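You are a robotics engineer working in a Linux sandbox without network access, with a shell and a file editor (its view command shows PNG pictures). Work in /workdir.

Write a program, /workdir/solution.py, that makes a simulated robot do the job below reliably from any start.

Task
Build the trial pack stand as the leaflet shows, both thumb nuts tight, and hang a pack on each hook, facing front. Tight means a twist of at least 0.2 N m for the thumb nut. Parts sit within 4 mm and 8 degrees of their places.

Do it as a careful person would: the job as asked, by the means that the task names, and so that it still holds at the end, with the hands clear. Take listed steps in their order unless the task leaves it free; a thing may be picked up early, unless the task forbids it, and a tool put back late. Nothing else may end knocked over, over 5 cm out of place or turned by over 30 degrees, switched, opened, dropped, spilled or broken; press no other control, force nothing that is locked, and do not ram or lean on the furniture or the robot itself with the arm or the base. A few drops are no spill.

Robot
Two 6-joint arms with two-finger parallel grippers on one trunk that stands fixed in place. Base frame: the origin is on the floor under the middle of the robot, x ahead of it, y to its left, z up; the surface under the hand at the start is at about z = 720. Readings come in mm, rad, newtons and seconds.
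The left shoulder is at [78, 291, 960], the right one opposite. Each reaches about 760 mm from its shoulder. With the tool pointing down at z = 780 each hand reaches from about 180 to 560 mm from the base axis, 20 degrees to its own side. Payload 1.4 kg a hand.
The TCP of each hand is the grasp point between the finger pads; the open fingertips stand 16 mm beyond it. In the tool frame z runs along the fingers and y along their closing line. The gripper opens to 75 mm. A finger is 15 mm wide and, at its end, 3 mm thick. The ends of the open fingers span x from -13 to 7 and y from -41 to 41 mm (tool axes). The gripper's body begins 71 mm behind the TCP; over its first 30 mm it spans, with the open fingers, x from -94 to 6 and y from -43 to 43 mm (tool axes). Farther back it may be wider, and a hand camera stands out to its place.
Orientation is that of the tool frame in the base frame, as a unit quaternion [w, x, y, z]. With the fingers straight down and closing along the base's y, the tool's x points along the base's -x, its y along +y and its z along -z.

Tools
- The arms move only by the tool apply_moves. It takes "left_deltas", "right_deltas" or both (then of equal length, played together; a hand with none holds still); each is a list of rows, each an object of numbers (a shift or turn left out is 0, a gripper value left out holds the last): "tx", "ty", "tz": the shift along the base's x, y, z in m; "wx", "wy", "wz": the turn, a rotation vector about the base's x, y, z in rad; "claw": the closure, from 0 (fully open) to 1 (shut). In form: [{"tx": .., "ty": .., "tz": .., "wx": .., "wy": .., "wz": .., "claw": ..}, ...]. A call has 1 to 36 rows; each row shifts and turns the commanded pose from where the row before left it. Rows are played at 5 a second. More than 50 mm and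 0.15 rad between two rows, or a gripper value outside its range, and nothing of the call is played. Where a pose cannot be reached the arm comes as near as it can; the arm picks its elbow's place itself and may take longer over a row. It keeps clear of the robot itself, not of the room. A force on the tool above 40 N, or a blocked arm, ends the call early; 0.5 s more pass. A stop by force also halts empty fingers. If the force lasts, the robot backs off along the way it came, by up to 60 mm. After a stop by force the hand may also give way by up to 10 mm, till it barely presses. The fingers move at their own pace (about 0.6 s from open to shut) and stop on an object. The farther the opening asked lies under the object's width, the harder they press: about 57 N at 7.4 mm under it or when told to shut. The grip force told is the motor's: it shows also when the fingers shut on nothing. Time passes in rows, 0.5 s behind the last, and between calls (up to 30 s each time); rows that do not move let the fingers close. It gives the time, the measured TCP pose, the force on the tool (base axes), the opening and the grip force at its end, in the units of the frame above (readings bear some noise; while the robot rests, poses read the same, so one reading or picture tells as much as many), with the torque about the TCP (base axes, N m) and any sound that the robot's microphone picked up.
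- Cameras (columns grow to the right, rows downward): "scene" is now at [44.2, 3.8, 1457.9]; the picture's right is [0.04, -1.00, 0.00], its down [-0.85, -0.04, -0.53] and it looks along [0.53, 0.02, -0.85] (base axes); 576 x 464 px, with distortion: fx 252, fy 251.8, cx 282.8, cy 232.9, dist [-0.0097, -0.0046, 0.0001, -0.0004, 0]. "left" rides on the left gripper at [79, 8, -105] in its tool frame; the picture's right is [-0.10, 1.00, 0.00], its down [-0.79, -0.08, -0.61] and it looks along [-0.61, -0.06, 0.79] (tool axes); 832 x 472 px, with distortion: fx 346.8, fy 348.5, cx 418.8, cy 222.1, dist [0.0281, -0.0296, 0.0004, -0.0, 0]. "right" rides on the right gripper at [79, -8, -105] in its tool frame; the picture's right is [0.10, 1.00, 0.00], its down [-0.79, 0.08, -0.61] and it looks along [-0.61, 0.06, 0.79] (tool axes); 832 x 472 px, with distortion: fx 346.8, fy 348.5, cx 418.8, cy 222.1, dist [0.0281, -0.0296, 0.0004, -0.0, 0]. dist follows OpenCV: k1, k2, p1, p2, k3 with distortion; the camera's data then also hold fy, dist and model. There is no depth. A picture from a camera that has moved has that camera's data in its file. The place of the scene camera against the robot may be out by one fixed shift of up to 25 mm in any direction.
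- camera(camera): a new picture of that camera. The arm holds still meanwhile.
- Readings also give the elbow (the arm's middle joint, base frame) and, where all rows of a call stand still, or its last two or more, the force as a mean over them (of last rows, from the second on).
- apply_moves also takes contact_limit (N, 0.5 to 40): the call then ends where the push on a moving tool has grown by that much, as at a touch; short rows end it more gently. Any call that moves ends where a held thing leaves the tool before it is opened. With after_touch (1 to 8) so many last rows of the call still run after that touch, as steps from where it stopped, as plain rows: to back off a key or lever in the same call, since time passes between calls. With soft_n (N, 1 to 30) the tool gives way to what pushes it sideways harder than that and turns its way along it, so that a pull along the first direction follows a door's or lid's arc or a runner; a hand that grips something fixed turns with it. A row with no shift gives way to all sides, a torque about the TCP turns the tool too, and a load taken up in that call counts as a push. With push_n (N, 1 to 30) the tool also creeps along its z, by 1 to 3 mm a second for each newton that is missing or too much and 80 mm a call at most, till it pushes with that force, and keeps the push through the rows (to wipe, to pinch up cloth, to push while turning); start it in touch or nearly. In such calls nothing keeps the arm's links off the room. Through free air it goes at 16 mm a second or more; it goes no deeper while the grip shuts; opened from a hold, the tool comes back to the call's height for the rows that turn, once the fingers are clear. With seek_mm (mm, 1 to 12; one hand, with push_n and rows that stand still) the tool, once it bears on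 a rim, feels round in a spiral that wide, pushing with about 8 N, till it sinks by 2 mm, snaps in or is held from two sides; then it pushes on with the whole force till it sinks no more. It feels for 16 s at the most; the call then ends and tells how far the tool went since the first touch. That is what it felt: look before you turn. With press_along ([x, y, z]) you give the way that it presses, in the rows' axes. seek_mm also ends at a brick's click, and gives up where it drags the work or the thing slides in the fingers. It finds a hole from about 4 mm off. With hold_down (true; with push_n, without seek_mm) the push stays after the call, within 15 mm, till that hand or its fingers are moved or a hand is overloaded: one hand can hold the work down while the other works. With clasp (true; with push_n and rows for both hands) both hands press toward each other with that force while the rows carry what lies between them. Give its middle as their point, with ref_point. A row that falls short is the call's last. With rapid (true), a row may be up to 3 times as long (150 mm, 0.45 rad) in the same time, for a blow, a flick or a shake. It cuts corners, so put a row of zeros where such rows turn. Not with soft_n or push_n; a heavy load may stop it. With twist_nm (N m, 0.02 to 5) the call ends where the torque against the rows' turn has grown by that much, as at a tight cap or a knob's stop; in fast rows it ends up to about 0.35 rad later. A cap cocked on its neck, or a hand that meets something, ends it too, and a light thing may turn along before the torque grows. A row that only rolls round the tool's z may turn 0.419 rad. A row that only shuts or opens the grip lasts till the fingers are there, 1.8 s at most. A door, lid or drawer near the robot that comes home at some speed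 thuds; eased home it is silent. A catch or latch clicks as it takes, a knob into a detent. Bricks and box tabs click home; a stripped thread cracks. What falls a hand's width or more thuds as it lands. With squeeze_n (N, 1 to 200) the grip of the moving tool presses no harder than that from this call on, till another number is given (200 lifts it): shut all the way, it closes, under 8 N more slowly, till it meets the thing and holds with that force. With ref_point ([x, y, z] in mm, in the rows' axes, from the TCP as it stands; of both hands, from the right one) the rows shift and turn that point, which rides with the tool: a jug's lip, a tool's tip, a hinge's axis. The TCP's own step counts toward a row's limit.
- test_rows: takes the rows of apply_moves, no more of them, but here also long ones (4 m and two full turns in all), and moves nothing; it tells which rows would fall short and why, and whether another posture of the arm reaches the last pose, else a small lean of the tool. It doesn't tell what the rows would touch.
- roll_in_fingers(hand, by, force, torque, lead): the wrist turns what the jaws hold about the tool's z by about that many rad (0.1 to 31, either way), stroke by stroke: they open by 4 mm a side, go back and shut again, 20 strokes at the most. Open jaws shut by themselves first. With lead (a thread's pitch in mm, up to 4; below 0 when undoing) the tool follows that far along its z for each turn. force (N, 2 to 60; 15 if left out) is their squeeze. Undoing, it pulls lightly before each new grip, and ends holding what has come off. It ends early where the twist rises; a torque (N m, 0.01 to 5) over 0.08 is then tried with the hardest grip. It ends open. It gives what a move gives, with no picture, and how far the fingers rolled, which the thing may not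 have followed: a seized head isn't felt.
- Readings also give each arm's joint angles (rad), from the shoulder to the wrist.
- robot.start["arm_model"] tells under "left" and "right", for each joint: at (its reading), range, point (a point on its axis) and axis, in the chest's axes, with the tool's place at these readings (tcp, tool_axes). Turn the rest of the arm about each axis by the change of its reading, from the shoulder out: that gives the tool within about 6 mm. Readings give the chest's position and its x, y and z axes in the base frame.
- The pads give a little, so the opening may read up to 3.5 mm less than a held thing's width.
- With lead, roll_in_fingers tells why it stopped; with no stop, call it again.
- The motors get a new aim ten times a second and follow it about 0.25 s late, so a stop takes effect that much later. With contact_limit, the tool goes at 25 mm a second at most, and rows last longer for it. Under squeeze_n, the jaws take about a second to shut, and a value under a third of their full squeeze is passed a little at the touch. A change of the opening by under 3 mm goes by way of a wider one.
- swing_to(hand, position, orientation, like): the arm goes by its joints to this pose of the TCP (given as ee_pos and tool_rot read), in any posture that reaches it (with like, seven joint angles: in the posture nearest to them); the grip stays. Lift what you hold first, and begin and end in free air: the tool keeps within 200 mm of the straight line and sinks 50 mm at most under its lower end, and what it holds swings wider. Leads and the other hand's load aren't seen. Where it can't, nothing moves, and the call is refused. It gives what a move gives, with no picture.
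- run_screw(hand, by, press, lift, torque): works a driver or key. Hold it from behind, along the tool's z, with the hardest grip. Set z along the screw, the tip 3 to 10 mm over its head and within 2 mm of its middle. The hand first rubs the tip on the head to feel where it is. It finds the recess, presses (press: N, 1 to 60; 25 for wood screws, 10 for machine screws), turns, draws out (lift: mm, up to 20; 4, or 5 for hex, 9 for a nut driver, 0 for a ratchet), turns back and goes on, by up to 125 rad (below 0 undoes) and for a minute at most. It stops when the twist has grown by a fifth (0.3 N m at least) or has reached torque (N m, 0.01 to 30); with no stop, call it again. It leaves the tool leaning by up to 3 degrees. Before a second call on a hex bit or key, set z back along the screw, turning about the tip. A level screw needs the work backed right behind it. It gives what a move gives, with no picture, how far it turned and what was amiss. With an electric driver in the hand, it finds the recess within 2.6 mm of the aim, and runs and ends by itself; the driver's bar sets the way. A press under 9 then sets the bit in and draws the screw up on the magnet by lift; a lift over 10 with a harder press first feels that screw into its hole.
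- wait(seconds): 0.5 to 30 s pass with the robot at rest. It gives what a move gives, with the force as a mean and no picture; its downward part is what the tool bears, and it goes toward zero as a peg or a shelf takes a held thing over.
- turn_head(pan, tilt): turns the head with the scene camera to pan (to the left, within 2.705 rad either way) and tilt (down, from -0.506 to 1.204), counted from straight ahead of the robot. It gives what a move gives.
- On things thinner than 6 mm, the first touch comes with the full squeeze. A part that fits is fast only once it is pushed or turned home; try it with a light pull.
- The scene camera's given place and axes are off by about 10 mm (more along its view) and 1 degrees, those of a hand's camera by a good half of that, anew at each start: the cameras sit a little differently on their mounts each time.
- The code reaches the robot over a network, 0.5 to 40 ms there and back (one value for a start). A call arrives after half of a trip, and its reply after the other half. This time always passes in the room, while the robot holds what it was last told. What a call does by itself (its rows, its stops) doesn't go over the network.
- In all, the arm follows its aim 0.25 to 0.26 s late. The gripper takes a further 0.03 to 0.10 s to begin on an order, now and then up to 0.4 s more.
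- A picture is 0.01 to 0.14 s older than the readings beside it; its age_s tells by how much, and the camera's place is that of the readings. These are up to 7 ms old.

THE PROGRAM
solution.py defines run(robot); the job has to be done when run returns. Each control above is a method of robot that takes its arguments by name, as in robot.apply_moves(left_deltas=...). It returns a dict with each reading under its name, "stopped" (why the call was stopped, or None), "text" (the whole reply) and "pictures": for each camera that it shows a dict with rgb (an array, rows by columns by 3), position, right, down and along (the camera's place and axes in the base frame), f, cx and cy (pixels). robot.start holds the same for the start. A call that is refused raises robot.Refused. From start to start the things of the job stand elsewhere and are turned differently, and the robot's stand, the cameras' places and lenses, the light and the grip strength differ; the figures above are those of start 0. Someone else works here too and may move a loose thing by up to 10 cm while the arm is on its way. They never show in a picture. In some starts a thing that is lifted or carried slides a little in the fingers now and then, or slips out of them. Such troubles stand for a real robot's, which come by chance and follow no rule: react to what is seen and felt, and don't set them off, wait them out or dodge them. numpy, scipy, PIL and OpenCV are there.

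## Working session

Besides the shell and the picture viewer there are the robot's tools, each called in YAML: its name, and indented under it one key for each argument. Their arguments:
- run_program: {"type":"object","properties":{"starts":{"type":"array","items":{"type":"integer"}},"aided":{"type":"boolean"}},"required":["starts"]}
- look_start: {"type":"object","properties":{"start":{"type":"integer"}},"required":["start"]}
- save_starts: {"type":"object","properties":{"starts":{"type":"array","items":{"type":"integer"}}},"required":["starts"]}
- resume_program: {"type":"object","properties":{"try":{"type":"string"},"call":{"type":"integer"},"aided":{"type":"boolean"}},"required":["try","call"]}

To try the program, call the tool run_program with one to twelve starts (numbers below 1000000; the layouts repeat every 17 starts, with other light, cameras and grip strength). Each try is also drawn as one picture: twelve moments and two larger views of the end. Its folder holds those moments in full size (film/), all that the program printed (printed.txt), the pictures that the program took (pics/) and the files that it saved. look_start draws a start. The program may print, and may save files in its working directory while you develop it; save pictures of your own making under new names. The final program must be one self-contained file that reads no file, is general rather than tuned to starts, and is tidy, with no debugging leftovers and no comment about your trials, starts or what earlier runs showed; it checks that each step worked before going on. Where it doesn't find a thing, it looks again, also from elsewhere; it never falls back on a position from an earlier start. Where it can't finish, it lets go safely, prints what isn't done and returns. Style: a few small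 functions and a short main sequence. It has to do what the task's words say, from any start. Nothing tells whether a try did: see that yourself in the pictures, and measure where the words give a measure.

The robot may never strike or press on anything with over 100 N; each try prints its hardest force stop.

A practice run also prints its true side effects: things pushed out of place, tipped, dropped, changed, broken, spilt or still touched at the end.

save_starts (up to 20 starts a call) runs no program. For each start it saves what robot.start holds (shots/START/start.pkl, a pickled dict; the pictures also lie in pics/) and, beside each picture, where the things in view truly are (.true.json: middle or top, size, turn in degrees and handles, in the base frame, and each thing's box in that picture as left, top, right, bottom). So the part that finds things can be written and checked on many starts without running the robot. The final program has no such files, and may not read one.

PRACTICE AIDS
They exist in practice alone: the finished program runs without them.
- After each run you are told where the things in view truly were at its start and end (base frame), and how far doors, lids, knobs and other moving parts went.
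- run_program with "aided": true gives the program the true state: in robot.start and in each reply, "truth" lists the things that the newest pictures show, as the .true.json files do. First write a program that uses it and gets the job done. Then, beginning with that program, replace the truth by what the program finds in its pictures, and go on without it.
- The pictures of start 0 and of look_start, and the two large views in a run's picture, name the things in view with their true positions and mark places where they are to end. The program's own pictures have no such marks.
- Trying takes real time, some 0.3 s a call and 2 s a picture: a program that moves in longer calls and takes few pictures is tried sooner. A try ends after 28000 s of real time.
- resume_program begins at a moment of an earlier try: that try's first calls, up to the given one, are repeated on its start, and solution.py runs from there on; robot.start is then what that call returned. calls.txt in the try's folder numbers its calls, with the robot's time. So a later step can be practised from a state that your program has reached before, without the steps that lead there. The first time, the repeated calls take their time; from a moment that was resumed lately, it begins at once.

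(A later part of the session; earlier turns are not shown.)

```bash
cd /workdir/dev; cat src/d_belief.py src/e_parts.py src/f_sight.py
```

```text
# ---------------------------------------------------------------- what is known

class Frame:
    """A pose against a parent frame, with six entries in the filter."""
    gain = np.eye(6)

    def __init__(self, parent, local):
        self.parent, self.local = parent, local

    def correct(self, change):
        self.local = self.local @ twist(change)


class Belief:
    """A Kalman filter over a tree of frames."""

    def __init__(self):
        self.frames, self.slots, self.cov = {}, {}, np.zeros((0, 0))

    def add(self, name, frame, cov):
        if name not in self.slots:
            self.slots[name] = slice(len(self.cov), len(self.cov) + len(cov))
            self.cov = np.pad(self.cov, (0, len(cov)))
        slot, self.frames[name] = self.slots[name], frame
        self.cov[slot], self.cov[:, slot] = 0, 0
        self.cov[slot, slot] = cov

    def pose(self, name):
        return EYE if name is None else self.pose(self.frames[name].parent) @ self.frames[name].local

    def put(self, name, parent, pose, cov, about=None):
        """Forgets a frame and sets it anew at a pose in the room; cov holds in the frame about."""
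        self.add(name, Frame(parent, inv(self.pose(parent)) @ pose), np.zeros((6, 6)))
        self.loosen(name, cov, about)

    def loosen(self, name, cov, about=None):
        pose, slot = self.pose(name), self.slots[name]
        carry = adjoint(inv(pose) @ (shift(*pose[:3, 3]) if about is None else about))
        self.cov[slot, slot] += carry @ cov @ carry.T

    def swap(self, name, twin):
        """Turns a part's frame into another that fits the part just as well."""
        slot, carry = self.slots[name], adjoint(inv(twin))
        self.frames[name].local = self.frames[name].local @ twin
        self.cov[slot] = carry @ self.cov[slot]
        self.cov[:, slot] = self.cov[:, slot] @ carry.T

    def fade(self, name, kept, cov):
        """Lets a frame that is a passing error drift back toward none."""
        frame, slot = self.frames[name], self.slots[name]
        frame.local = twist(kept * untwist(frame.local))
        self.cov[slot] *= kept
        self.cov[:, slot] *= kept
        self.cov[slot, slot] += (1 - kept ** 2) * cov

    def rates(self, name, seen_from):
        """How a frame moves against another one, in its own axes, with each entry of the filter."""
        rates, back = np.zeros((6, len(self.cov))), inv(self.pose(name))
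        for link, sign in ((name, 1), (seen_from, -1)):
            while link is not None:
                rates[:, self.slots[link]] += sign * adjoint(back @ self.pose(link)) @ self.frames[link].gain
                link = self.frames[link].parent
        return rates

    def relative(self, name, seen_from):
        rates = self.rates(name, seen_from)
        return inv(self.pose(seen_from)) @ self.pose(name), rates @ self.cov @ rates.T

    def absorb(self, name, camera, fit, noise):
        """Takes in a fit whose pose bears some noise beyond that of its edges."""
        damping = inv(np.eye(6) + fit.information @ noise)
        information, slope = damping @ fit.information, damping @ fit.slope
        total = np.zeros(len(self.cov))
        for _ in range(3):
            rates = self.rates(name, camera)
            miss = untwist(inv(self.pose(camera) @ fit.pose) @ self.pose(name)) - rates @ total
            gain = self.cov @ rates.T @ inv(np.eye(6) + information @ rates @ self.cov @ rates.T)
            change = -gain @ (slope + information @ miss) - total
            total += change
            for link, frame in self.frames.items():
                frame.correct(change[self.slots[link]])
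        self.cov = self.cov - gain @ information @ rates @ self.cov
        self.cov = (self.cov + self.cov.T) / 2


# ---------------------------------------------------------------- the arms' geometry

LINKS, ELBOW_BEND, WRIST_TO_TCP = np.array([264, 252.2, 74]), 0.2402, np.array([44, 0, 166.3])
LOWEST = np.array([-2.5, -1.53, 0.44, -1.535, -1.53, -2.059])
HIGHEST = np.array([2.5, 2.05, 3.05, 1.535, 1.53, 2.059])


def link_slopes(angles):
    return np.cumsum(angles[1:4]) - [0, ELBOW_BEND, 0]


def forward(hand, angles):
    """The tool's pose for the angles: base, shoulder, elbow, wrist pitch, wrist yaw and roll."""
    slopes = link_slopes(angles)
    wrist = shift(20 + LINKS @ np.sin(slopes), 0, LINKS @ np.cos(slopes))
    return (shift(60, 300 * SIDE[hand], 960) @ rz(angles[0] / DEG) @ wrist @ ry(slopes[2] / DEG)
            @ rx(angles[4] / DEG) @ rz(angles[5] / DEG) @ shift(*WRIST_TO_TCP))


def inverse(hand, poses):
    """The angles for one pose or a stack of them; beyond the reach the elbow comes out straight."""
    rot = poses[..., :3, :3]
    wrist = poses[..., :3, 3] - rot @ WRIST_TO_TCP - [60, 300 * SIDE[hand], 960]
    azimuth = np.arctan2(wrist[..., 1], wrist[..., 0])
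    cos, sin = np.cos(azimuth)[..., None], np.sin(azimuth)[..., None]
    outward, sideways = cos * rot[..., 0, :] + sin * rot[..., 1, :], cos * rot[..., 1, :] - sin * rot[..., 0, :]
    pitch = np.arctan2(outward[..., 2], rot[..., 2, 2]) % (2 * np.pi)
    radius = np.hypot(wrist[..., 0], wrist[..., 1]) - 20 - LINKS[2] * np.sin(pitch)
    height = wrist[..., 2] - LINKS[2] * np.cos(pitch)
    elbow = np.arccos(np.clip((radius ** 2 + height ** 2 - LINKS[:2] @ LINKS[:2]) / (2 * LINKS[:2].prod()), -1, 1))
    shoulder = np.arctan2(radius, height) - np.arctan2(LINKS[1] * np.sin(elbow), LINKS[0] + LINKS[1] * np.cos(elbow))
    return np.stack([azimuth, shoulder, elbow + ELBOW_BEND, pitch - shoulder - elbow - ELBOW_BEND,
                     -np.arcsin(np.clip(sideways[..., 2], -1, 1)), np.arctan2(sideways[..., 0], sideways[..., 1])], -1)


def leeway(angles):
    """How far, in rad, the nearest joint is from its limit."""
    return np.minimum(angles - LOWEST, HIGHEST - angles).min(-1)


def jacobian(hand, angles):
    """How the tool moves, in its own axes, with each joint."""
    back = inv(forward(hand, angles))
    return np.transpose([(back @ forward(hand, angles + 1e-5 * axis))[(0, 1, 2, 2, 0, 1), (3, 3, 3, 1, 2, 0)]
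                         for axis in np.eye(6)]) / 1e-5


class Joints(Frame):
    """An arm's tool frame. Its errors are six offsets, the sag of four joints under the arm's weight and the
    error of the tool's position in the home posture."""
    PRIOR = np.diag([*np.array([0.8, 1, 1.5, 2, 2, 3, 0.15, 0.25, 0.5, 0.5]) * DEG, 3, 3, 3]) ** 2
    HOME = np.array([0, 13, 91, 75, 0, 0]) * DEG

    def __init__(self, hand, angles):
        self.hand, self.parent, self.angles = hand, None, angles
        self.errors = np.r_[np.zeros(7), np.array([0.1, 0.5, 0.3]) * DEG, 0, 0, 0]
        self.drift = np.eye(13)[10:] - forward(hand, self.HOME)[:3, :3] @ jacobian(hand, self.HOME)[:3] @ self.levers(self.HOME)
        self.correct(0)

    @staticmethod
    def levers(angles):
        """How each of the errors turns each joint."""
        slopes = link_slopes(angles)
        hand = 0.59 * np.sin(slopes[2]) * np.cos(angles[4])
        loads = np.array([[6.7, 4, 0.73], [0, 4, 0.73], [0, 0, 0.73]]) @ np.sin(slopes) + hand - [6, 3, 0]
        sag = np.diag([0, *loads, 0.59 * np.cos(slopes[2]) * np.sin(angles[4]), 0])
        return np.c_[np.eye(6), sag[:, 1:5], np.zeros((6, 3))]

    def true_pose(self, angles):
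        return shift(*self.drift @ self.errors) @ forward(self.hand, angles + self.levers(angles) @ self.errors)

    def correct(self, change):
        self.errors = self.errors + change
        self.local, levers = self.true_pose(self.angles), self.levers(self.angles)
        self.gain = jacobian(self.hand, self.angles + levers @ self.errors) @ levers
        self.gain[:3] += self.local[:3, :3].T @ self.drift

    def reading_for(self, poses):
        """The angles that are read when the tool truly is at these poses."""
        true = inverse(self.hand, shift(*-self.drift @ self.errors) @ poses)
        return true - (self.errors[:6] if true.ndim > 1 else self.levers(true) @ self.errors)


# ---------------------------------------------------------------- the parts

class Grip:
    """The tool's pose on a part: the point gripped, the frame whose y the jaws close along, the tool's pitch
    in that frame and how far the tool is drawn back so that only the fingertips hold."""

    def __init__(self, point, frame, width, pitch, back=0.0, cost=0.0, fits=True):
        self.pose = shift(*point) @ frame @ ry(-pitch) @ DOWN @ shift(0, 0, -back)
        self.centre = shift(0, 0, back)
        self.width, self.opening, self.pitch, self.fits = width, min(75, round(width) + 20), pitch, fits
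        self.cost = cost + back / 12


class Kind:
    """A kind of part: its model, the colour it is looked for by, how it can lie and how it can be gripped."""

    def __init__(self, shape, colour, rests, grips=(), twins=(EYE,), squeeze=200):
        self.shape, self.colour, self.grips, self.twins, self.squeeze = shape, colour, list(grips), twins, squeeze
        self.rests = [shift(0, 0, -apply(rest, shape.corners)[:, 2].min()) @ shift(*-apply(rest, shape.middle)[:2]) @ rest
                      for rest in rests]


def post_grips():
    for yaw, pitch, back in product((0, 90, 180, 270), range(-60, 61, 10), (0, 15)):
        yield Grip((0, 0, 106), rz(yaw), 14, pitch, back, abs(pitch - 10) / 30)


def bar_grips():
    for yaw, along, pitch in product((0, 180), (-37, 0, 37), range(-30, 41, 10)):
        yield Grip(apply(rz(yaw), (along, 0, 13)), rz(yaw), 6, pitch, 7, abs(pitch) / 30 + abs(along - 37) / 60)


def nut_grips():
    for yaw, pitch in product(range(0, 360, 15), range(-30, 41, 10)):
        yield Grip((0, 0, 10), rz(yaw), 27, pitch, 9 + abs(pitch) / 12, abs(pitch) / 20, pitch == 0)


def hook_grips():
    for yaw, pitch in product((0, 180), range(-30, 41, 10)):
        yield Grip((0, 0, -3), rz(yaw), 12.6, pitch, 11 + abs(pitch) / 10, abs(pitch) / 30)
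    for yaw, pitch in product((0, 180), (-60, -50, 50, 60)):
        yield Grip(apply(rz(yaw), (-np.sign(pitch) * 4, 0, -2)), rz(yaw), 12.6, pitch, 11, 2, False)


def pack_grips():
    for yaw, pitch, back in product((90, 270), range(-60, 61, 10), (0, 13)):
        yield Grip((0, 0, 47), rz(yaw), 48, pitch, back, abs(pitch - 30) / 40, yaw == 90 and pitch >= 20)


def base_grips():
    for x, yaw, pitch in product((-SOCKET_X, SOCKET_X), (0, 90, 180, 270), range(-30, 41, 10)):
        yield Grip((x, SOCKET_Y, 22), rz(yaw), 21.2, pitch, 5, abs(pitch) / 40)


BASE = Kind(base_shape(), 'dark', [EYE], base_grips())
HOLDER = Kind(holder_shape(), 'orange', [EYE])
POST = Kind(post_shape(), None, [rx(90)], post_grips(), [rz(yaw) for yaw in (0, 90, 180, 270)])
BAR = Kind(bar_shape(), 'dark', [EYE], bar_grips(), [EYE, rz(180)])
NUT = Kind(nut_shape(), 'red', [EYE], nut_grips(), [rz(yaw) for yaw in range(0, 360, 15)])
HOOK = Kind(hook_shape(), None, [rx(7), ry(90) @ rz(7), ry(-90) @ rz(-7), ry(180) @ rx(-9)], hook_grips())
POSTS, NUTS, HOOKS = ['left post', 'right post'], ['first nut', 'second nut'], ['first hook', 'second hook', 'third hook']
PACKS = ['orange pack', 'green pack', 'blue pack']
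KINDS = {'base': BASE, 'holder': HOLDER, 'bar': BAR, **dict.fromkeys(NUTS, NUT),
         **{name: Kind(pack_shape(name.split()[0]), name.split()[0], [EYE, rx(90), rx(-90)], pack_grips(), squeeze=20) for name in PACKS},
         **dict.fromkeys(POSTS, POST), **dict.fromkeys(HOOKS, HOOK)}
IN_HOLDER = {**{name: shift(x, 60, 10) for name, x in zip(POSTS, (-40, 40))},
             **{name: shift(x, -5, 45) @ rx(1) for name, x in zip(HOOKS, (-52, 0, 52))}}
DECK = deck_shape()


# ---------------------------------------------------------------- seeing the table

CELL = 5.0
GRID = np.stack(np.meshgrid(np.arange(150, 900, CELL), np.arange(-650, 650, CELL), [TABLE], indexing='ij'), -1)[:, :, 0]
SEEN, GOOD = 0.48, 0.62
SHIFTED, JOSTLED = spread(3, 3, 0.3, 0.2, 0.2, 3), spread(1.5, 1.5, 1.5, 2, 2, 2)


def opened(mask, cells):
    return cv2.morphologyEx(mask.astype(np.uint8), cv2.MORPH_OPEN, np.ones((cells, cells), np.uint8))


def depth_in(mask):
    """For each cell of a map how far it lies inside a mask."""
    return CELL * np.minimum(100, cv2.distanceTransform(mask.astype(np.uint8), cv2.DIST_L2, 5))


def window(name):
    """How far a pose that a search gives may be out."""
    return spread(3, 3, 3, 1.5, 1.5, 5 if KINDS[name].shape.radius < 70 else 2.5)


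def cells(points):
    return np.clip(((points[..., :2] - GRID[0, 0, :2]) / CELL).round().astype(np.int32), 0, np.array(GRID.shape[:2]) - 1)


def on_map(layer, points):
    return layer[tuple(np.moveaxis(cells(points), -1, 0))]


class World(Belief):
    """The arms, the cameras and the parts as they are believed to be, and the room left between them."""

    def __init__(self):
        super().__init__()
        self.add('table', Frame(None, shift(0, 0, TABLE)), spread(0, 0, 1, 0, 0, 0))
        self.parts, self.openings = [], {}
        self.room = self.floor = np.full(GRID.shape[:2], 100.0)
        self.table = self.room > 0

    def place(self, name, parent, pose, cov, about=None):
        self.put(name, parent, pose, cov, about)
        self.parts = [part for part in KINDS if part in self.parts or part == name]

    def forget(self, name):
        self.parts = [part for part in self.parts if part != name]

    def family(self, name):
        """A part and all that rides on it."""
        return [name] + [kin for part in self.parts if self.frames[part].parent == name for kin in self.family(part)]

    def screens(self, view, skip):
        """What can stand between a camera and a part."""
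        eye = self.pose(view.camera)
        things = [(KINDS[name].shape, self.pose(name), -0.2) for name in self.parts if name not in skip]
        things += [(gripper_shape(round(opening), view.camera != hand + ' camera'), self.pose(hand), 1.0)
                   for hand, opening in self.openings.items()]
        return [(shape, inv(pose) @ eye, grown) for shape, pose, grown in things + [(DECK, EYE, -6.0)]]

    def model(self, name):
        return fingers_shape(round(self.openings[name], 1)) if name in SIDE else KINDS[name].shape

    def fitted(self, view, name, within=None):
        """The best fit of a part, or of a hand's fingers, and the noise that the picture's blur gives it."""
        shape, (expected, cov) = self.model(name), self.relative(name, view.camera)
        sight = apply(expected, shape.middle * (name not in SIDE))
        ray = expected[:3, :3].T @ sight
        blur = (0.7 if view.camera == 'scene' else 0.35) * norm(sight) / view.focal[0]
        noise = spread(*[blur] * 3, *[0.1 + blur / min(shape.radius, 80) / DEG] * 3)
        noise[:3, :3] += np.outer(ray, ray) / 300 ** 2
        screens = [] if name in SIDE else self.screens(view, [name])
        fit = best_fit(view, shape, expected, noise + (cov if within is None else within), screens)
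        if fit and (fit.surprise > 30 or self.painted(view, shape, fit.pose, screens) < 0.5):
            fit.score = 0.0
        return fit, noise

    def observe(self, view, name, within=None):
        """Takes in a good fit. Gives its score, or None if the thing is not in view. If the fit is poor,
        it tries whether the part has shifted a little or the hand is not quite where it was thought to be."""
        fit, noise = self.fitted(view, name, within)
        if fit and fit.score < GOOD and within is None and name in self.parts:
            before = self.cov.copy()
            self.loosen(name, SHIFTED if self.frames[name].parent == 'table' else JOSTLED)
            self.loosen(self.frames[view.camera].parent or view.camera, spread(2, 2, 2, 0.4, 0.4, 0.4))
            wider = self.fitted(view, name)[0]
            if wider and wider.score > max(SEEN + 0.05, fit.score + 0.12):
                fit = wider
            else:
                self.cov = before
        if fit and fit.score >= SEEN:
            self.absorb(name, view.camera, fit, noise * (1 + (max(0, 0.72 - fit.score) / 0.07) ** 2))
        return fit and fit.score

    def observe_all(self, view, names):
        """Observes parts, the plainest first; if they do not agree with that one, it begins with another."""
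        extent = {name: len(view.visible(KINDS[name].shape, self.relative(name, view.camera)[0],
                                         self.screens(view, [name]))[0]) * KINDS[name].shape.spacing for name in names}
        names = sorted((name for name in names if extent[name] > 25), key=lambda name: -extent[name])
        before, trials = (self.frames, self.cov), [(-1, {}, self.frames, self.cov)]
        for lead in names[:3]:
            self.frames, self.cov = deepcopy(before)
            scores = {name: self.observe(view, name) for name in sorted(names, key=lambda name: name != lead)}
            trials.append((np.mean([0.6 if score is None else score for score in scores.values()]), scores, self.frames, self.cov))
            if trials[-1][0] > GOOD:
                break
        _, scores, self.frames, self.cov = max(trials, key=lambda trial: trial[0])
        return scores

    def adopt(self, view, name, pose):
        """Takes a part to lie about at a pose if the picture bears that out."""
        self.place(name, 'table', pose, spread(80, 80, 0.3, 0.2, 0.2, 30))
        if (self.observe(view, name, window(name)) or 0) < SEEN:
            self.forget(name)
        return name in self.parts

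    @staticmethod
    def painted(view, shape, pose, screens):
        """The share of a shape's spots that have their colour if it is at this pose in the camera's frame."""
        spots = view.visible(shape, pose, screens)[1]
        spots = spots[shape.colours[spots] < COLOURS.index('dark')]
        votes = view.lookup(view.colours(), view.project(apply(pose, shape.spots[spots])))
        return (votes[np.arange(len(spots)), shape.colours[spots]].sum() + 1) / (len(spots) + 1)

    def silhouettes(self, view, screens, margin):
        mask = np.zeros(view.size[::-1], np.uint8)
        for shape, back, _ in screens:
            for solid in shape.hulls:
                points = apply(inv(back), solid)
                if (points[:, 2] > 20).sum() > 2:
                    outline = cv2.convexHull(view.project(points[points[:, 2] > 20]).round().astype(np.int32))
                    cv2.fillConvexPoly(mask, outline, 1)
        return cv2.dilate(mask, np.ones((2 * margin + 1,) * 2, np.uint8)) > 0

    def candidates(self, view, name, near=None):
        """Poses at which the picture seems to show a part, best first."""
        kind, back = KINDS[name], inv(self.pose(view.camera))
        flat = [part for part in self.parts if part in ('base', 'holder') and kind.shape.radius < 100]
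        screens = self.silhouettes(view, self.screens(view, self.family(name) + flat), 1)
        hints = view.colours()[..., COLOURS.index(kind.colour)] if kind.colour else np.abs(view.edges(1.5)) > 0.4
        hints = cv2.dilate((hints & ~screens).astype(np.uint8), np.ones((7, 7), np.uint8)) > 0
        places = GRID[self.table & (GRID[..., 0] < 720) & (GRID[..., 1] > -450)]
        if near is not None:
            places = places[norm(places[:, :2] - near[:2], axis=1) < near[2]]
        for part in flat:
            on_it = (np.abs(apply(inv(self.pose(part)), places)[:, :2]) < KINDS[part].shape.high[:2]).all(1)
            places = places + np.outer(on_it, [0, 0, PLATE if part == 'base' else 10])
        found = []
        for rest in kind.rests[:1] if view.camera == 'scene' and name in PACKS and name not in self.frames else kind.rests:
            middles = apply(back, places[:, None] + apply(rest, kind.shape.middle) * [[1], [1.8]])
            likely = places[(view.inside(middles) & view.lookup(hints, view.project(middles))).any(1)]
            tiles = (likely[:, :2] // 100) @ [1, 100]
            for tile in np.unique(tiles):
                found += search_tile(view, back, kind.shape, likely[tiles == tile], rest, screens)
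        best = []
        for score, pose in sorted(found, key=lambda entry: -entry[0])[:400]:
            if all(norm(untwist(inv(other) @ pose) * [1, 1, 1, 40, 40, 40]) > 14 for _, other in best):
                best.append((score, pose))
        return best[:6]

    def map_room(self, view):
        """Maps, from a scene picture, the table and how far each place on it is from things that are not parts."""
        pixels = view.project(apply(inv(self.pose(view.camera)), GRID))
        light = np.log(cv2.GaussianBlur(view.image.mean(2), (0, 0), 0.8) + 20)
        slope = np.hypot(*np.gradient(light))
        pale = view.colours()[..., COLOURS.index('pale')]
        plain = pale & (slope < max(0.022, 4 * np.median(slope[pale])))
        own = self.silhouettes(view, self.screens(view, [])[:len(self.parts)], 7)
        free = opened(view.lookup(plain | own, pixels), 5)
        labels = cv2.connectedComponents(free, connectivity=4)[1]
        free = (labels == np.bincount(labels[(norm(GRID[..., :2] - [380, 0], axis=2) < 300) & (free > 0)]).argmax()).astype(np.uint8)
        table = cv2.fillConvexPoly(np.zeros_like(free), cv2.convexHull(cv2.findNonZero(free)), 1)
        clutter = opened(1 - opened(depth_in(table) * (1 - free) < 25, 9), 8) * (GRID[..., 0] > 260)
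        self.table = depth_in(1 - table) < 40
        self.floor = depth_in(free)
        self.room = depth_in(1 - clutter) - depth_in(clutter)
```

```bash
cd /workdir/dev; cat src/g_arms.py src/h_look.py
```

```text
# ---------------------------------------------------------------- moving the arms

OTHER = {'left': 'right', 'right': 'left'}
WOBBLE = spread(0.8, 0.8, 0.8, 0.25, 0.25, 0.25)
JOINT_REACH = np.array([400, 450, 350, 240, 170, 120])
LEEWAY = 0.05


def read_angles(reply, hand):
    angles = np.delete(reply[hand + '_joint angles'], 2) - [0, 0, 0, 0, np.pi / 2, 0]
    pose = forward(hand, angles * np.where([1, 0, 0, 0, 1, 1], -SIDE[hand], 1))
    pose[:3, 3] = reply[hand + '_ee_pos']
    return inverse(hand, pose)


def aimed_at(point, yaw, pitch, back=0.0):
    """The pose of a tool that points at a point from some way back."""
    return shift(*point) @ rz(yaw) @ ry(-pitch) @ DOWN @ shift(0, 0, -back)


def size(step, lever=100.0):
    return np.hypot(norm(step[:3]), lever * norm(step[3:]))


def line(corners, pace):
    """Joint angles along straight lines through some corners, about pace mm apart."""
    path = []
    for start, end in zip(corners, corners[1:]):
        count = int(np.ceil(norm((end - start) * JOINT_REACH) / pace))
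        path += list(np.linspace(start, end, count + 1)[1:])
    return path


class Arms(World):
    """Moves the arms between the things on the table. Poses given to it are true ones, not read ones."""

    def __init__(self, robot):
        super().__init__()
        self.robot, self.reply = robot, robot.start
        for hand in SIDE:
            self.add(hand + ' joints', Joints(hand, read_angles(self.reply, hand)), Joints.PRIOR)
            self.add(hand, Frame(hand + ' joints', EYE), WOBBLE)
            self.openings[hand] = self.reply[hand + '_width']

    def joints(self, hand):
        return self.frames[hand + ' joints']

    def reading(self, hand):
        return forward(hand, self.joints(hand).angles)

    def angles_for(self, hand, tool):
        return self.joints(hand).reading_for(tool @ inv(self.frames[hand].local))

    def held(self, hand):
        return next((part for part in self.parts if self.frames[part].parent == hand), None)

    def read(self, reply):
        self.reply = reply
        for hand in SIDE:
            joints, angles = self.joints(hand), read_angles(reply, hand)
            kept = np.exp(-norm((angles - joints.angles) * JOINT_REACH) / 200)
            joints.angles, self.openings[hand] = angles, reply[hand + '_width']
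            joints.correct(0)
            self.fade(hand, kept, WOBBLE)
        return reply['stopped']

    def play(self, hand, steps, opening=None, pace=45.0, **options):
        """Shifts and turns the commanded pose step by step. Gives the reason if it was stopped."""
        rows = []
        for step in np.array(steps, float):
            count = int(max(norm(step[:3]) / pace, norm(step[3:]) / 0.145)) + 1
            row = dict(zip(('tx', 'ty', 'tz', 'wx', 'wy', 'wz'), map(float, np.r_[step[:3] / 1000, step[3:]] / count)))
            rows += [row if opening is None else {**row, 'claw': 1 - opening / 75}] * count
        for first in range(0, len(rows), 36):
            if self.read(self.robot.apply_moves(**{hand + '_deltas': rows[first:first + 36]}, **options)):
                return self.reply['stopped']

    def follow(self, hand, path, **options):
        """Runs through some joint angles."""
        poses = [self.reading(hand)] + [forward(hand, angles) for angles in path]
        return self.play(hand, [between(*pair) for pair in zip(poses, poses[1:])], **options)

    def miss(self, hand, goal):
        return between(self.reading(hand), forward(hand, self.angles_for(hand, goal)))

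    def glide(self, hand, goal, leg=20.0, tolerance=0.8, rounds=5, **options):
        """Goes straight to a pose, making up for friction and sag by the readings after each leg."""
        start = self.pose(hand)
        way = between(start, goal)
        for part in np.linspace(0, 1, int(size(way) / leg) + 2)[1:]:
            if part < 1 or size(way) > tolerance:
                self.insist(self.play(hand, [self.miss(hand, stepped(start, part * way))], **options))
        for _ in range(rounds):
            if size(self.miss(hand, goal)) < tolerance:
                break
            self.insist(self.play(hand, [0.7 * self.miss(hand, goal)], **options))
        return size(self.miss(hand, goal))

    @staticmethod
    def insist(stopped):
        if stopped:
            raise Setback(f'the arm was stopped: {stopped}')

    def jaws(self, hand, opening, **options):
        self.play(hand, np.zeros((2, 6)), opening, **options)

    def bodies(self, hand, opening=None):
        """What moves with a hand: shapes and their poses in the tool's frame."""
        back = inv(self.pose(hand))
        return ([(gripper_shape(round(max(opening or 0, self.openings[hand]))), EYE)]
                + [(KINDS[name].shape, back @ self.pose(name)) for name in self.family(hand)[1:]])

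    def obstacles(self, *skip):
        """The shapes and poses of all things but these and what rides on them."""
        skip = [name for thing in skip for name in self.family(thing)]
        return ([(KINDS[name].shape, self.pose(name)) for name in self.parts if name not in skip] + [(DECK, EYE)]
                + [(gripper_shape(round(self.openings[hand])), self.pose(hand)) for hand in SIDE if hand not in skip])

    def clearance(self, bodies, tool, obstacles, limit=30.0, table=True):
        """Things that are not parts are taken to be tall, and taller toward their middle."""
        for shape, offset in bodies:
            pose = tool @ offset
            dots = apply(pose, shape.dots)
            room, height = on_map(self.room, dots), dots[:, 2] - TABLE
            limit = min(limit, height.min() if table else limit,
                        np.maximum(room, (height - 100 + 1.5 * np.minimum(room, 0)) / 1.5).min())
            for other, where in obstacles:
                limit = gap(shape, pose, other, where, limit) if limit > 0 else limit
        return limit

    def route(self, hand, end, opening):
        """Joint angles that lead to the end clear of all things: directly, over a raised way or round about."""
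        joints, bodies, obstacles = self.joints(hand), self.bodies(hand, opening), self.obstacles(hand)
        start = joints.angles
        clear = lambda angles: self.clearance(bodies, joints.true_pose(angles), obstacles, 40)
        ends = [(angles, clear(angles) - 3) for angles in (start, end)]

        def raised(angles, height):
            higher = inverse(hand, shift(0, 0, height) @ forward(hand, angles))
            return higher if leeway(higher) > LEEWAY else angles - [0, height / 400, 0, 0, 0, 0]

        def safe(angles, margin):
            needed = min(margin, *(room + 0.15 * norm((angles - near) * JOINT_REACH) for near, room in ends))
            return leeway(angles) > min(0, leeway(start)) and clear(angles) >= needed

        ways = [[]] + [[raised(start, up), raised(end, down)] for up, down in
                       sorted(product((0, 50, 110, 180), repeat=2), key=sum)[1:]]
        about = [[raised(start, CHANCE.uniform(0, 80)), raised((start + end) / 2 + CHANCE.normal(0, 0.3, 6), 120),
                  raised(end, CHANCE.uniform(0, 80))] for _ in range(40)]
        for margin, choices in ((38, ways), (22, ways + about), (10, ways + about)):
            for way in choices:
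                path = line([start, *way, end], 28)
                if all(safe(path[index], margin) for index in CHANCE.permutation(len(path))):
                    return path
        raise Blocked('there is no free way for the arm')

    def travel(self, hand, goal, opening=None):
        """Goes to a pose in free air."""
        end = self.angles_for(hand, goal)
        if leeway(end) < 0:
            raise Blocked('a pose is out of reach')
        load = self.held(hand)
        path = self.route(hand, end, opening) or [end]
        self.insist(self.follow(hand, path if load else path[::-1][::2][::-1], opening=opening))
        if size(self.miss(hand, goal)) > 40:
            raise Setback('the arm fell short')

    def park(self, *hands):
        for hand in hands:
            goal = shift(60, 300 * SIDE[hand]) @ rz(70 * SIDE[hand]) @ aimed_at((220, 0, 1000), 0, 5)
            if size(self.miss(hand, goal)) > 50:
                self.travel(hand, goal)


# ---------------------------------------------------------------- looking for things

SWEEP = [(330, 0), (250, 230), (420, -160), (450, 260), (250, -200), (550, 0), (260, 430), (220, 30), (560, 400), (560, -250)]


class Eyes(Arms):
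    """Takes pictures from where they tell the most, and finds the parts in them."""

    def __init__(self, robot):
        super().__init__(robot)
        self.view, self.sure = None, set()

    def picture(self, camera):
        self.view = View(self.robot.camera(camera=camera)['pictures'][camera], camera + ' camera' * (camera in SIDE))
        return self.view

    def calibrate(self, hand):
        """Finds how a camera sits on its hand from the outline of the fingers."""
        view = View(self.robot.start['pictures'][hand], hand + ' camera')
        self.add(view.camera, Frame(hand, inv(self.reading(hand)) @ view.told), spread(5, 5, 5, 0.6, 0.6, 0.6))
        for point in SWEEP[:5]:
            fit, noise = self.fitted(view, hand)
            if fit and fit.score > 0.74:
                return self.absorb(hand, view.camera, fit, noise)
            self.travel(hand, aimed_at((point[0], 250 * SIDE[hand], 980), 0, 10))
            view = self.picture(hand)
        raise Setback('the fingers cannot be made out')

    def look(self, hand):
        """Takes in a picture from a hand and gives the parts that it shows where they were expected."""
        view = self.picture(hand)
        away = {name: norm(apply(self.relative(name, view.camera)[0], KINDS[name].shape.middle)) for name in self.parts}
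        scores = self.observe_all(view, [name for name in self.parts if away[name] < 400 + KINDS[name].shape.radius])
        seen = {name for name, score in scores.items() if (score or 0) >= SEEN}
        for name in seen:
            if scores[name] > GOOD - 0.04 and away[name] < 320 + KINDS[name].shape.radius:
                if name not in PACKS or name not in self.sure and self.read_label(view, name):
                    self.sure.add(name)
        return seen

    def read_label(self, view, name):
        """A pack's front bears its name at mid height, its back a bar code low down. Turns the model to match."""
        pose = self.relative(name, view.camera)[0]
        eye = inv(pose)[:3, 3]
        side = EYE if eye[1] < 0 else rz(180)
        points = apply(pose @ side, [(x, -10.1, z) for z in (17.5, 38.5) for x in range(-12, 13, 2)])
        hidden = any(shape.hides(back[:3, 3], apply(back, points), grown).any() for shape, back, grown in self.screens(view, [name]))
        if hidden or abs(eye[1]) < 0.35 * norm(eye) or not view.inside(points).all():
            return False
        low, middle = view.lookup(view.image, view.project(points)).reshape(2, -1).mean(1)
        if max(low, middle) < 1.15 * min(low, middle):
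            return False
        if (middle < low) != (eye[1] < 0):
            self.swap(name, rz(180))
        return True

    def viewpoints(self, hand, point, dislike, backs=(90, 150, 220), skip=()):
        """Free poses from which a hand's camera sees a point; dislike rates the lines of sight."""
        choices = np.array(list(product(range(-165, 180, 15), (-15, 0, 15, 30, 45, 60), backs)))
        tools = np.array([aimed_at(point, *choice) for choice in choices])
        angles, eyes = self.joints(hand).reading_for(tools), (tools @ self.frames[hand + ' camera'].local)[:, :3, 3]
        costs = (dislike(unit(point - eyes)) + choices[:, 2] / 250 + 0.03 / np.maximum(leeway(angles), 0.01)
                 + norm((angles - self.joints(hand).angles) * JOINT_REACH, axis=1) / 1000)
        bodies, obstacles, screens = self.bodies(hand, 75), self.obstacles(hand), self.obstacles(hand, *skip)
        for index in np.argsort(costs):
            if leeway(angles[index]) > LEEWAY and self.clearance(bodies, tools[index], obstacles) > 24 and not any(
                    shape.hides(apply(inv(pose), eyes[index]), apply(inv(pose), [point]))[0] for shape, pose in screens):
                yield tools[index]

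    def peer(self, hand, point, dislike=lambda sights: 2 * abs(sights[:, 2] + 0.8), **options):
        """Looks at a point from the best viewpoint that can be got to. Gives what is seen, or None."""
        for tool in islice(self.viewpoints(hand, np.array(point, float), dislike, **options), 3):
            with suppress(Blocked):
                self.travel(hand, tool, 75)
                return self.look(hand)

    def free_hands(self, point):
        return [hand for hand in sorted(SIDE, key=lambda hand: -SIDE[hand] * point[1]) if not self.held(hand)]

    def examine(self, name):
        """Looks at a part closely, from two sides if need be. Tells whether it is there."""
        shape, sights = KINDS[name].shape, []
        self.sure.discard(name)
        for _ in range(3):
            pose = self.pose(name)
            point = apply(pose, shape.middle)
            face = pose[:3, 1] * (name in PACKS)
            dislike = lambda rays: (2 * abs(rays[:, 2] + 0.75) - 3 * abs(rays @ face)
                                    + sum(4 * np.maximum(0, rays @ sight - 0.6) for sight in sights))
            for hand in self.free_hands(point):
                self.park(OTHER[hand])
                seen = self.peer(hand, point, dislike, skip=[name], backs=(150, 210) if shape.radius > 100 else (90, 150, 220))
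                if seen is not None:
                    sights.append(unit(point - self.pose(hand + ' camera')[:3, 3]))
                    break
            if name in self.sure or not sights or name not in (seen or ()) and len(sights) > 1:
                break
        return name in self.sure

    def spot(self, view, name, near=None):
        """Takes a part to be where a picture shows it best."""
        found = []
        for _, pose in self.candidates(view, name, near):
            self.place(name, 'table', pose, spread(80, 80, 0.3, 0.2, 0.2, 30))
            fit = self.fitted(view, name, window(name))[0]
            found.append((fit.score if fit else 0, pose))
        self.forget(name)
        found = [(score, pose) for score, pose in found if not any(
            name == other and norm(pose[:3, 3] - place) < 15 for other, place in self.mistakes)]
        return bool(found) and self.adopt(view, name, max(found, key=lambda entry: entry[0])[1])

    def searches(self, last):
        """Pictures to search in, each with the circle to search: around the last known place, then everywhere."""
        if last is not None and self.free_hands(last):
            hand = self.free_hands(last)[0]
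            if self.peer(hand, (*last[:2], TABLE), backs=(200, 260)) is not None:
                yield self.view, (*last[:2], 140)
        self.park(*SIDE)
        scene = self.picture('scene')
        yield from [(scene, None)] * 2
        for point in sorted(SWEEP, key=lambda point: 0 if last is None else norm(last[:2] - point)):
            for hand in self.free_hands(point)[:1]:
                self.park(OTHER[hand])
                if self.peer(hand, (*point, TABLE), backs=(150, 200)) is not None:
                    yield self.view, (*point, 170)

    def locate(self, name):
        """Finds a part that is not where it was thought to be, or has not been seen yet."""
        last = self.pose(name)[:3, 3] if name in self.parts else None
        self.forget(name)
        self.sure.discard(name)
        self.mistakes = []
        for view, near in self.searches(last):
            if self.spot(view, name, near):
                if self.examine(name):
                    return
                self.mistakes.append((name, self.pose(name)[:3, 3]))
                self.forget(name)
        raise Setback(f'the {name} cannot be found')

    def find(self, name):
        """Makes sure that a part has been seen from close by."""
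        if name not in self.sure and not (name in self.parts and self.examine(name)):
            self.locate(name)

    def survey(self):
        """Finds all parts from the head, then checks them, and with them the arms, from the hands."""
        self.mistakes = []
        for hand in SIDE:
            self.calibrate(hand)
        self.park(*SIDE)
        self.read(self.robot.turn_head(pan=0.0, tilt=1.05))
        scene = self.picture('scene')
        self.put('scene', None, scene.told, spread(14, 14, 16, 1, 1, 1))
        self.spot(scene, 'base')
        if self.spot(scene, 'holder'):
            self.fill_holder()
        self.map_room(scene)
        for name in ['bar'] + NUTS + PACKS:
            self.spot(scene, name)
        for hand, yaw in product(SIDE, (20, 60)):
            self.park(OTHER[hand])
            sight = apply(rz(-yaw * SIDE[hand]), (0.65, 0, -0.75))
            self.peer(hand, self.pose('base')[:3, 3] if 'base' in self.parts else (450, 0, TABLE),
                      lambda rays: -8 * rays @ sight, backs=(150, 210), skip=['base'])
        self.map_room(scene)
        self.find('holder')
        if POSTS[0] not in self.frames:
            self.fill_holder()
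        for name in ['base'] + POSTS + HOOKS + ['bar'] + NUTS + PACKS:
            self.find(name)
        self.map_room(scene)

    def fill_holder(self):
        for name, seat in IN_HOLDER.items():
            self.place(name, 'holder', self.pose('holder') @ seat, spread(1.5, 0.7, 0.4, 1, 1, 2))
```

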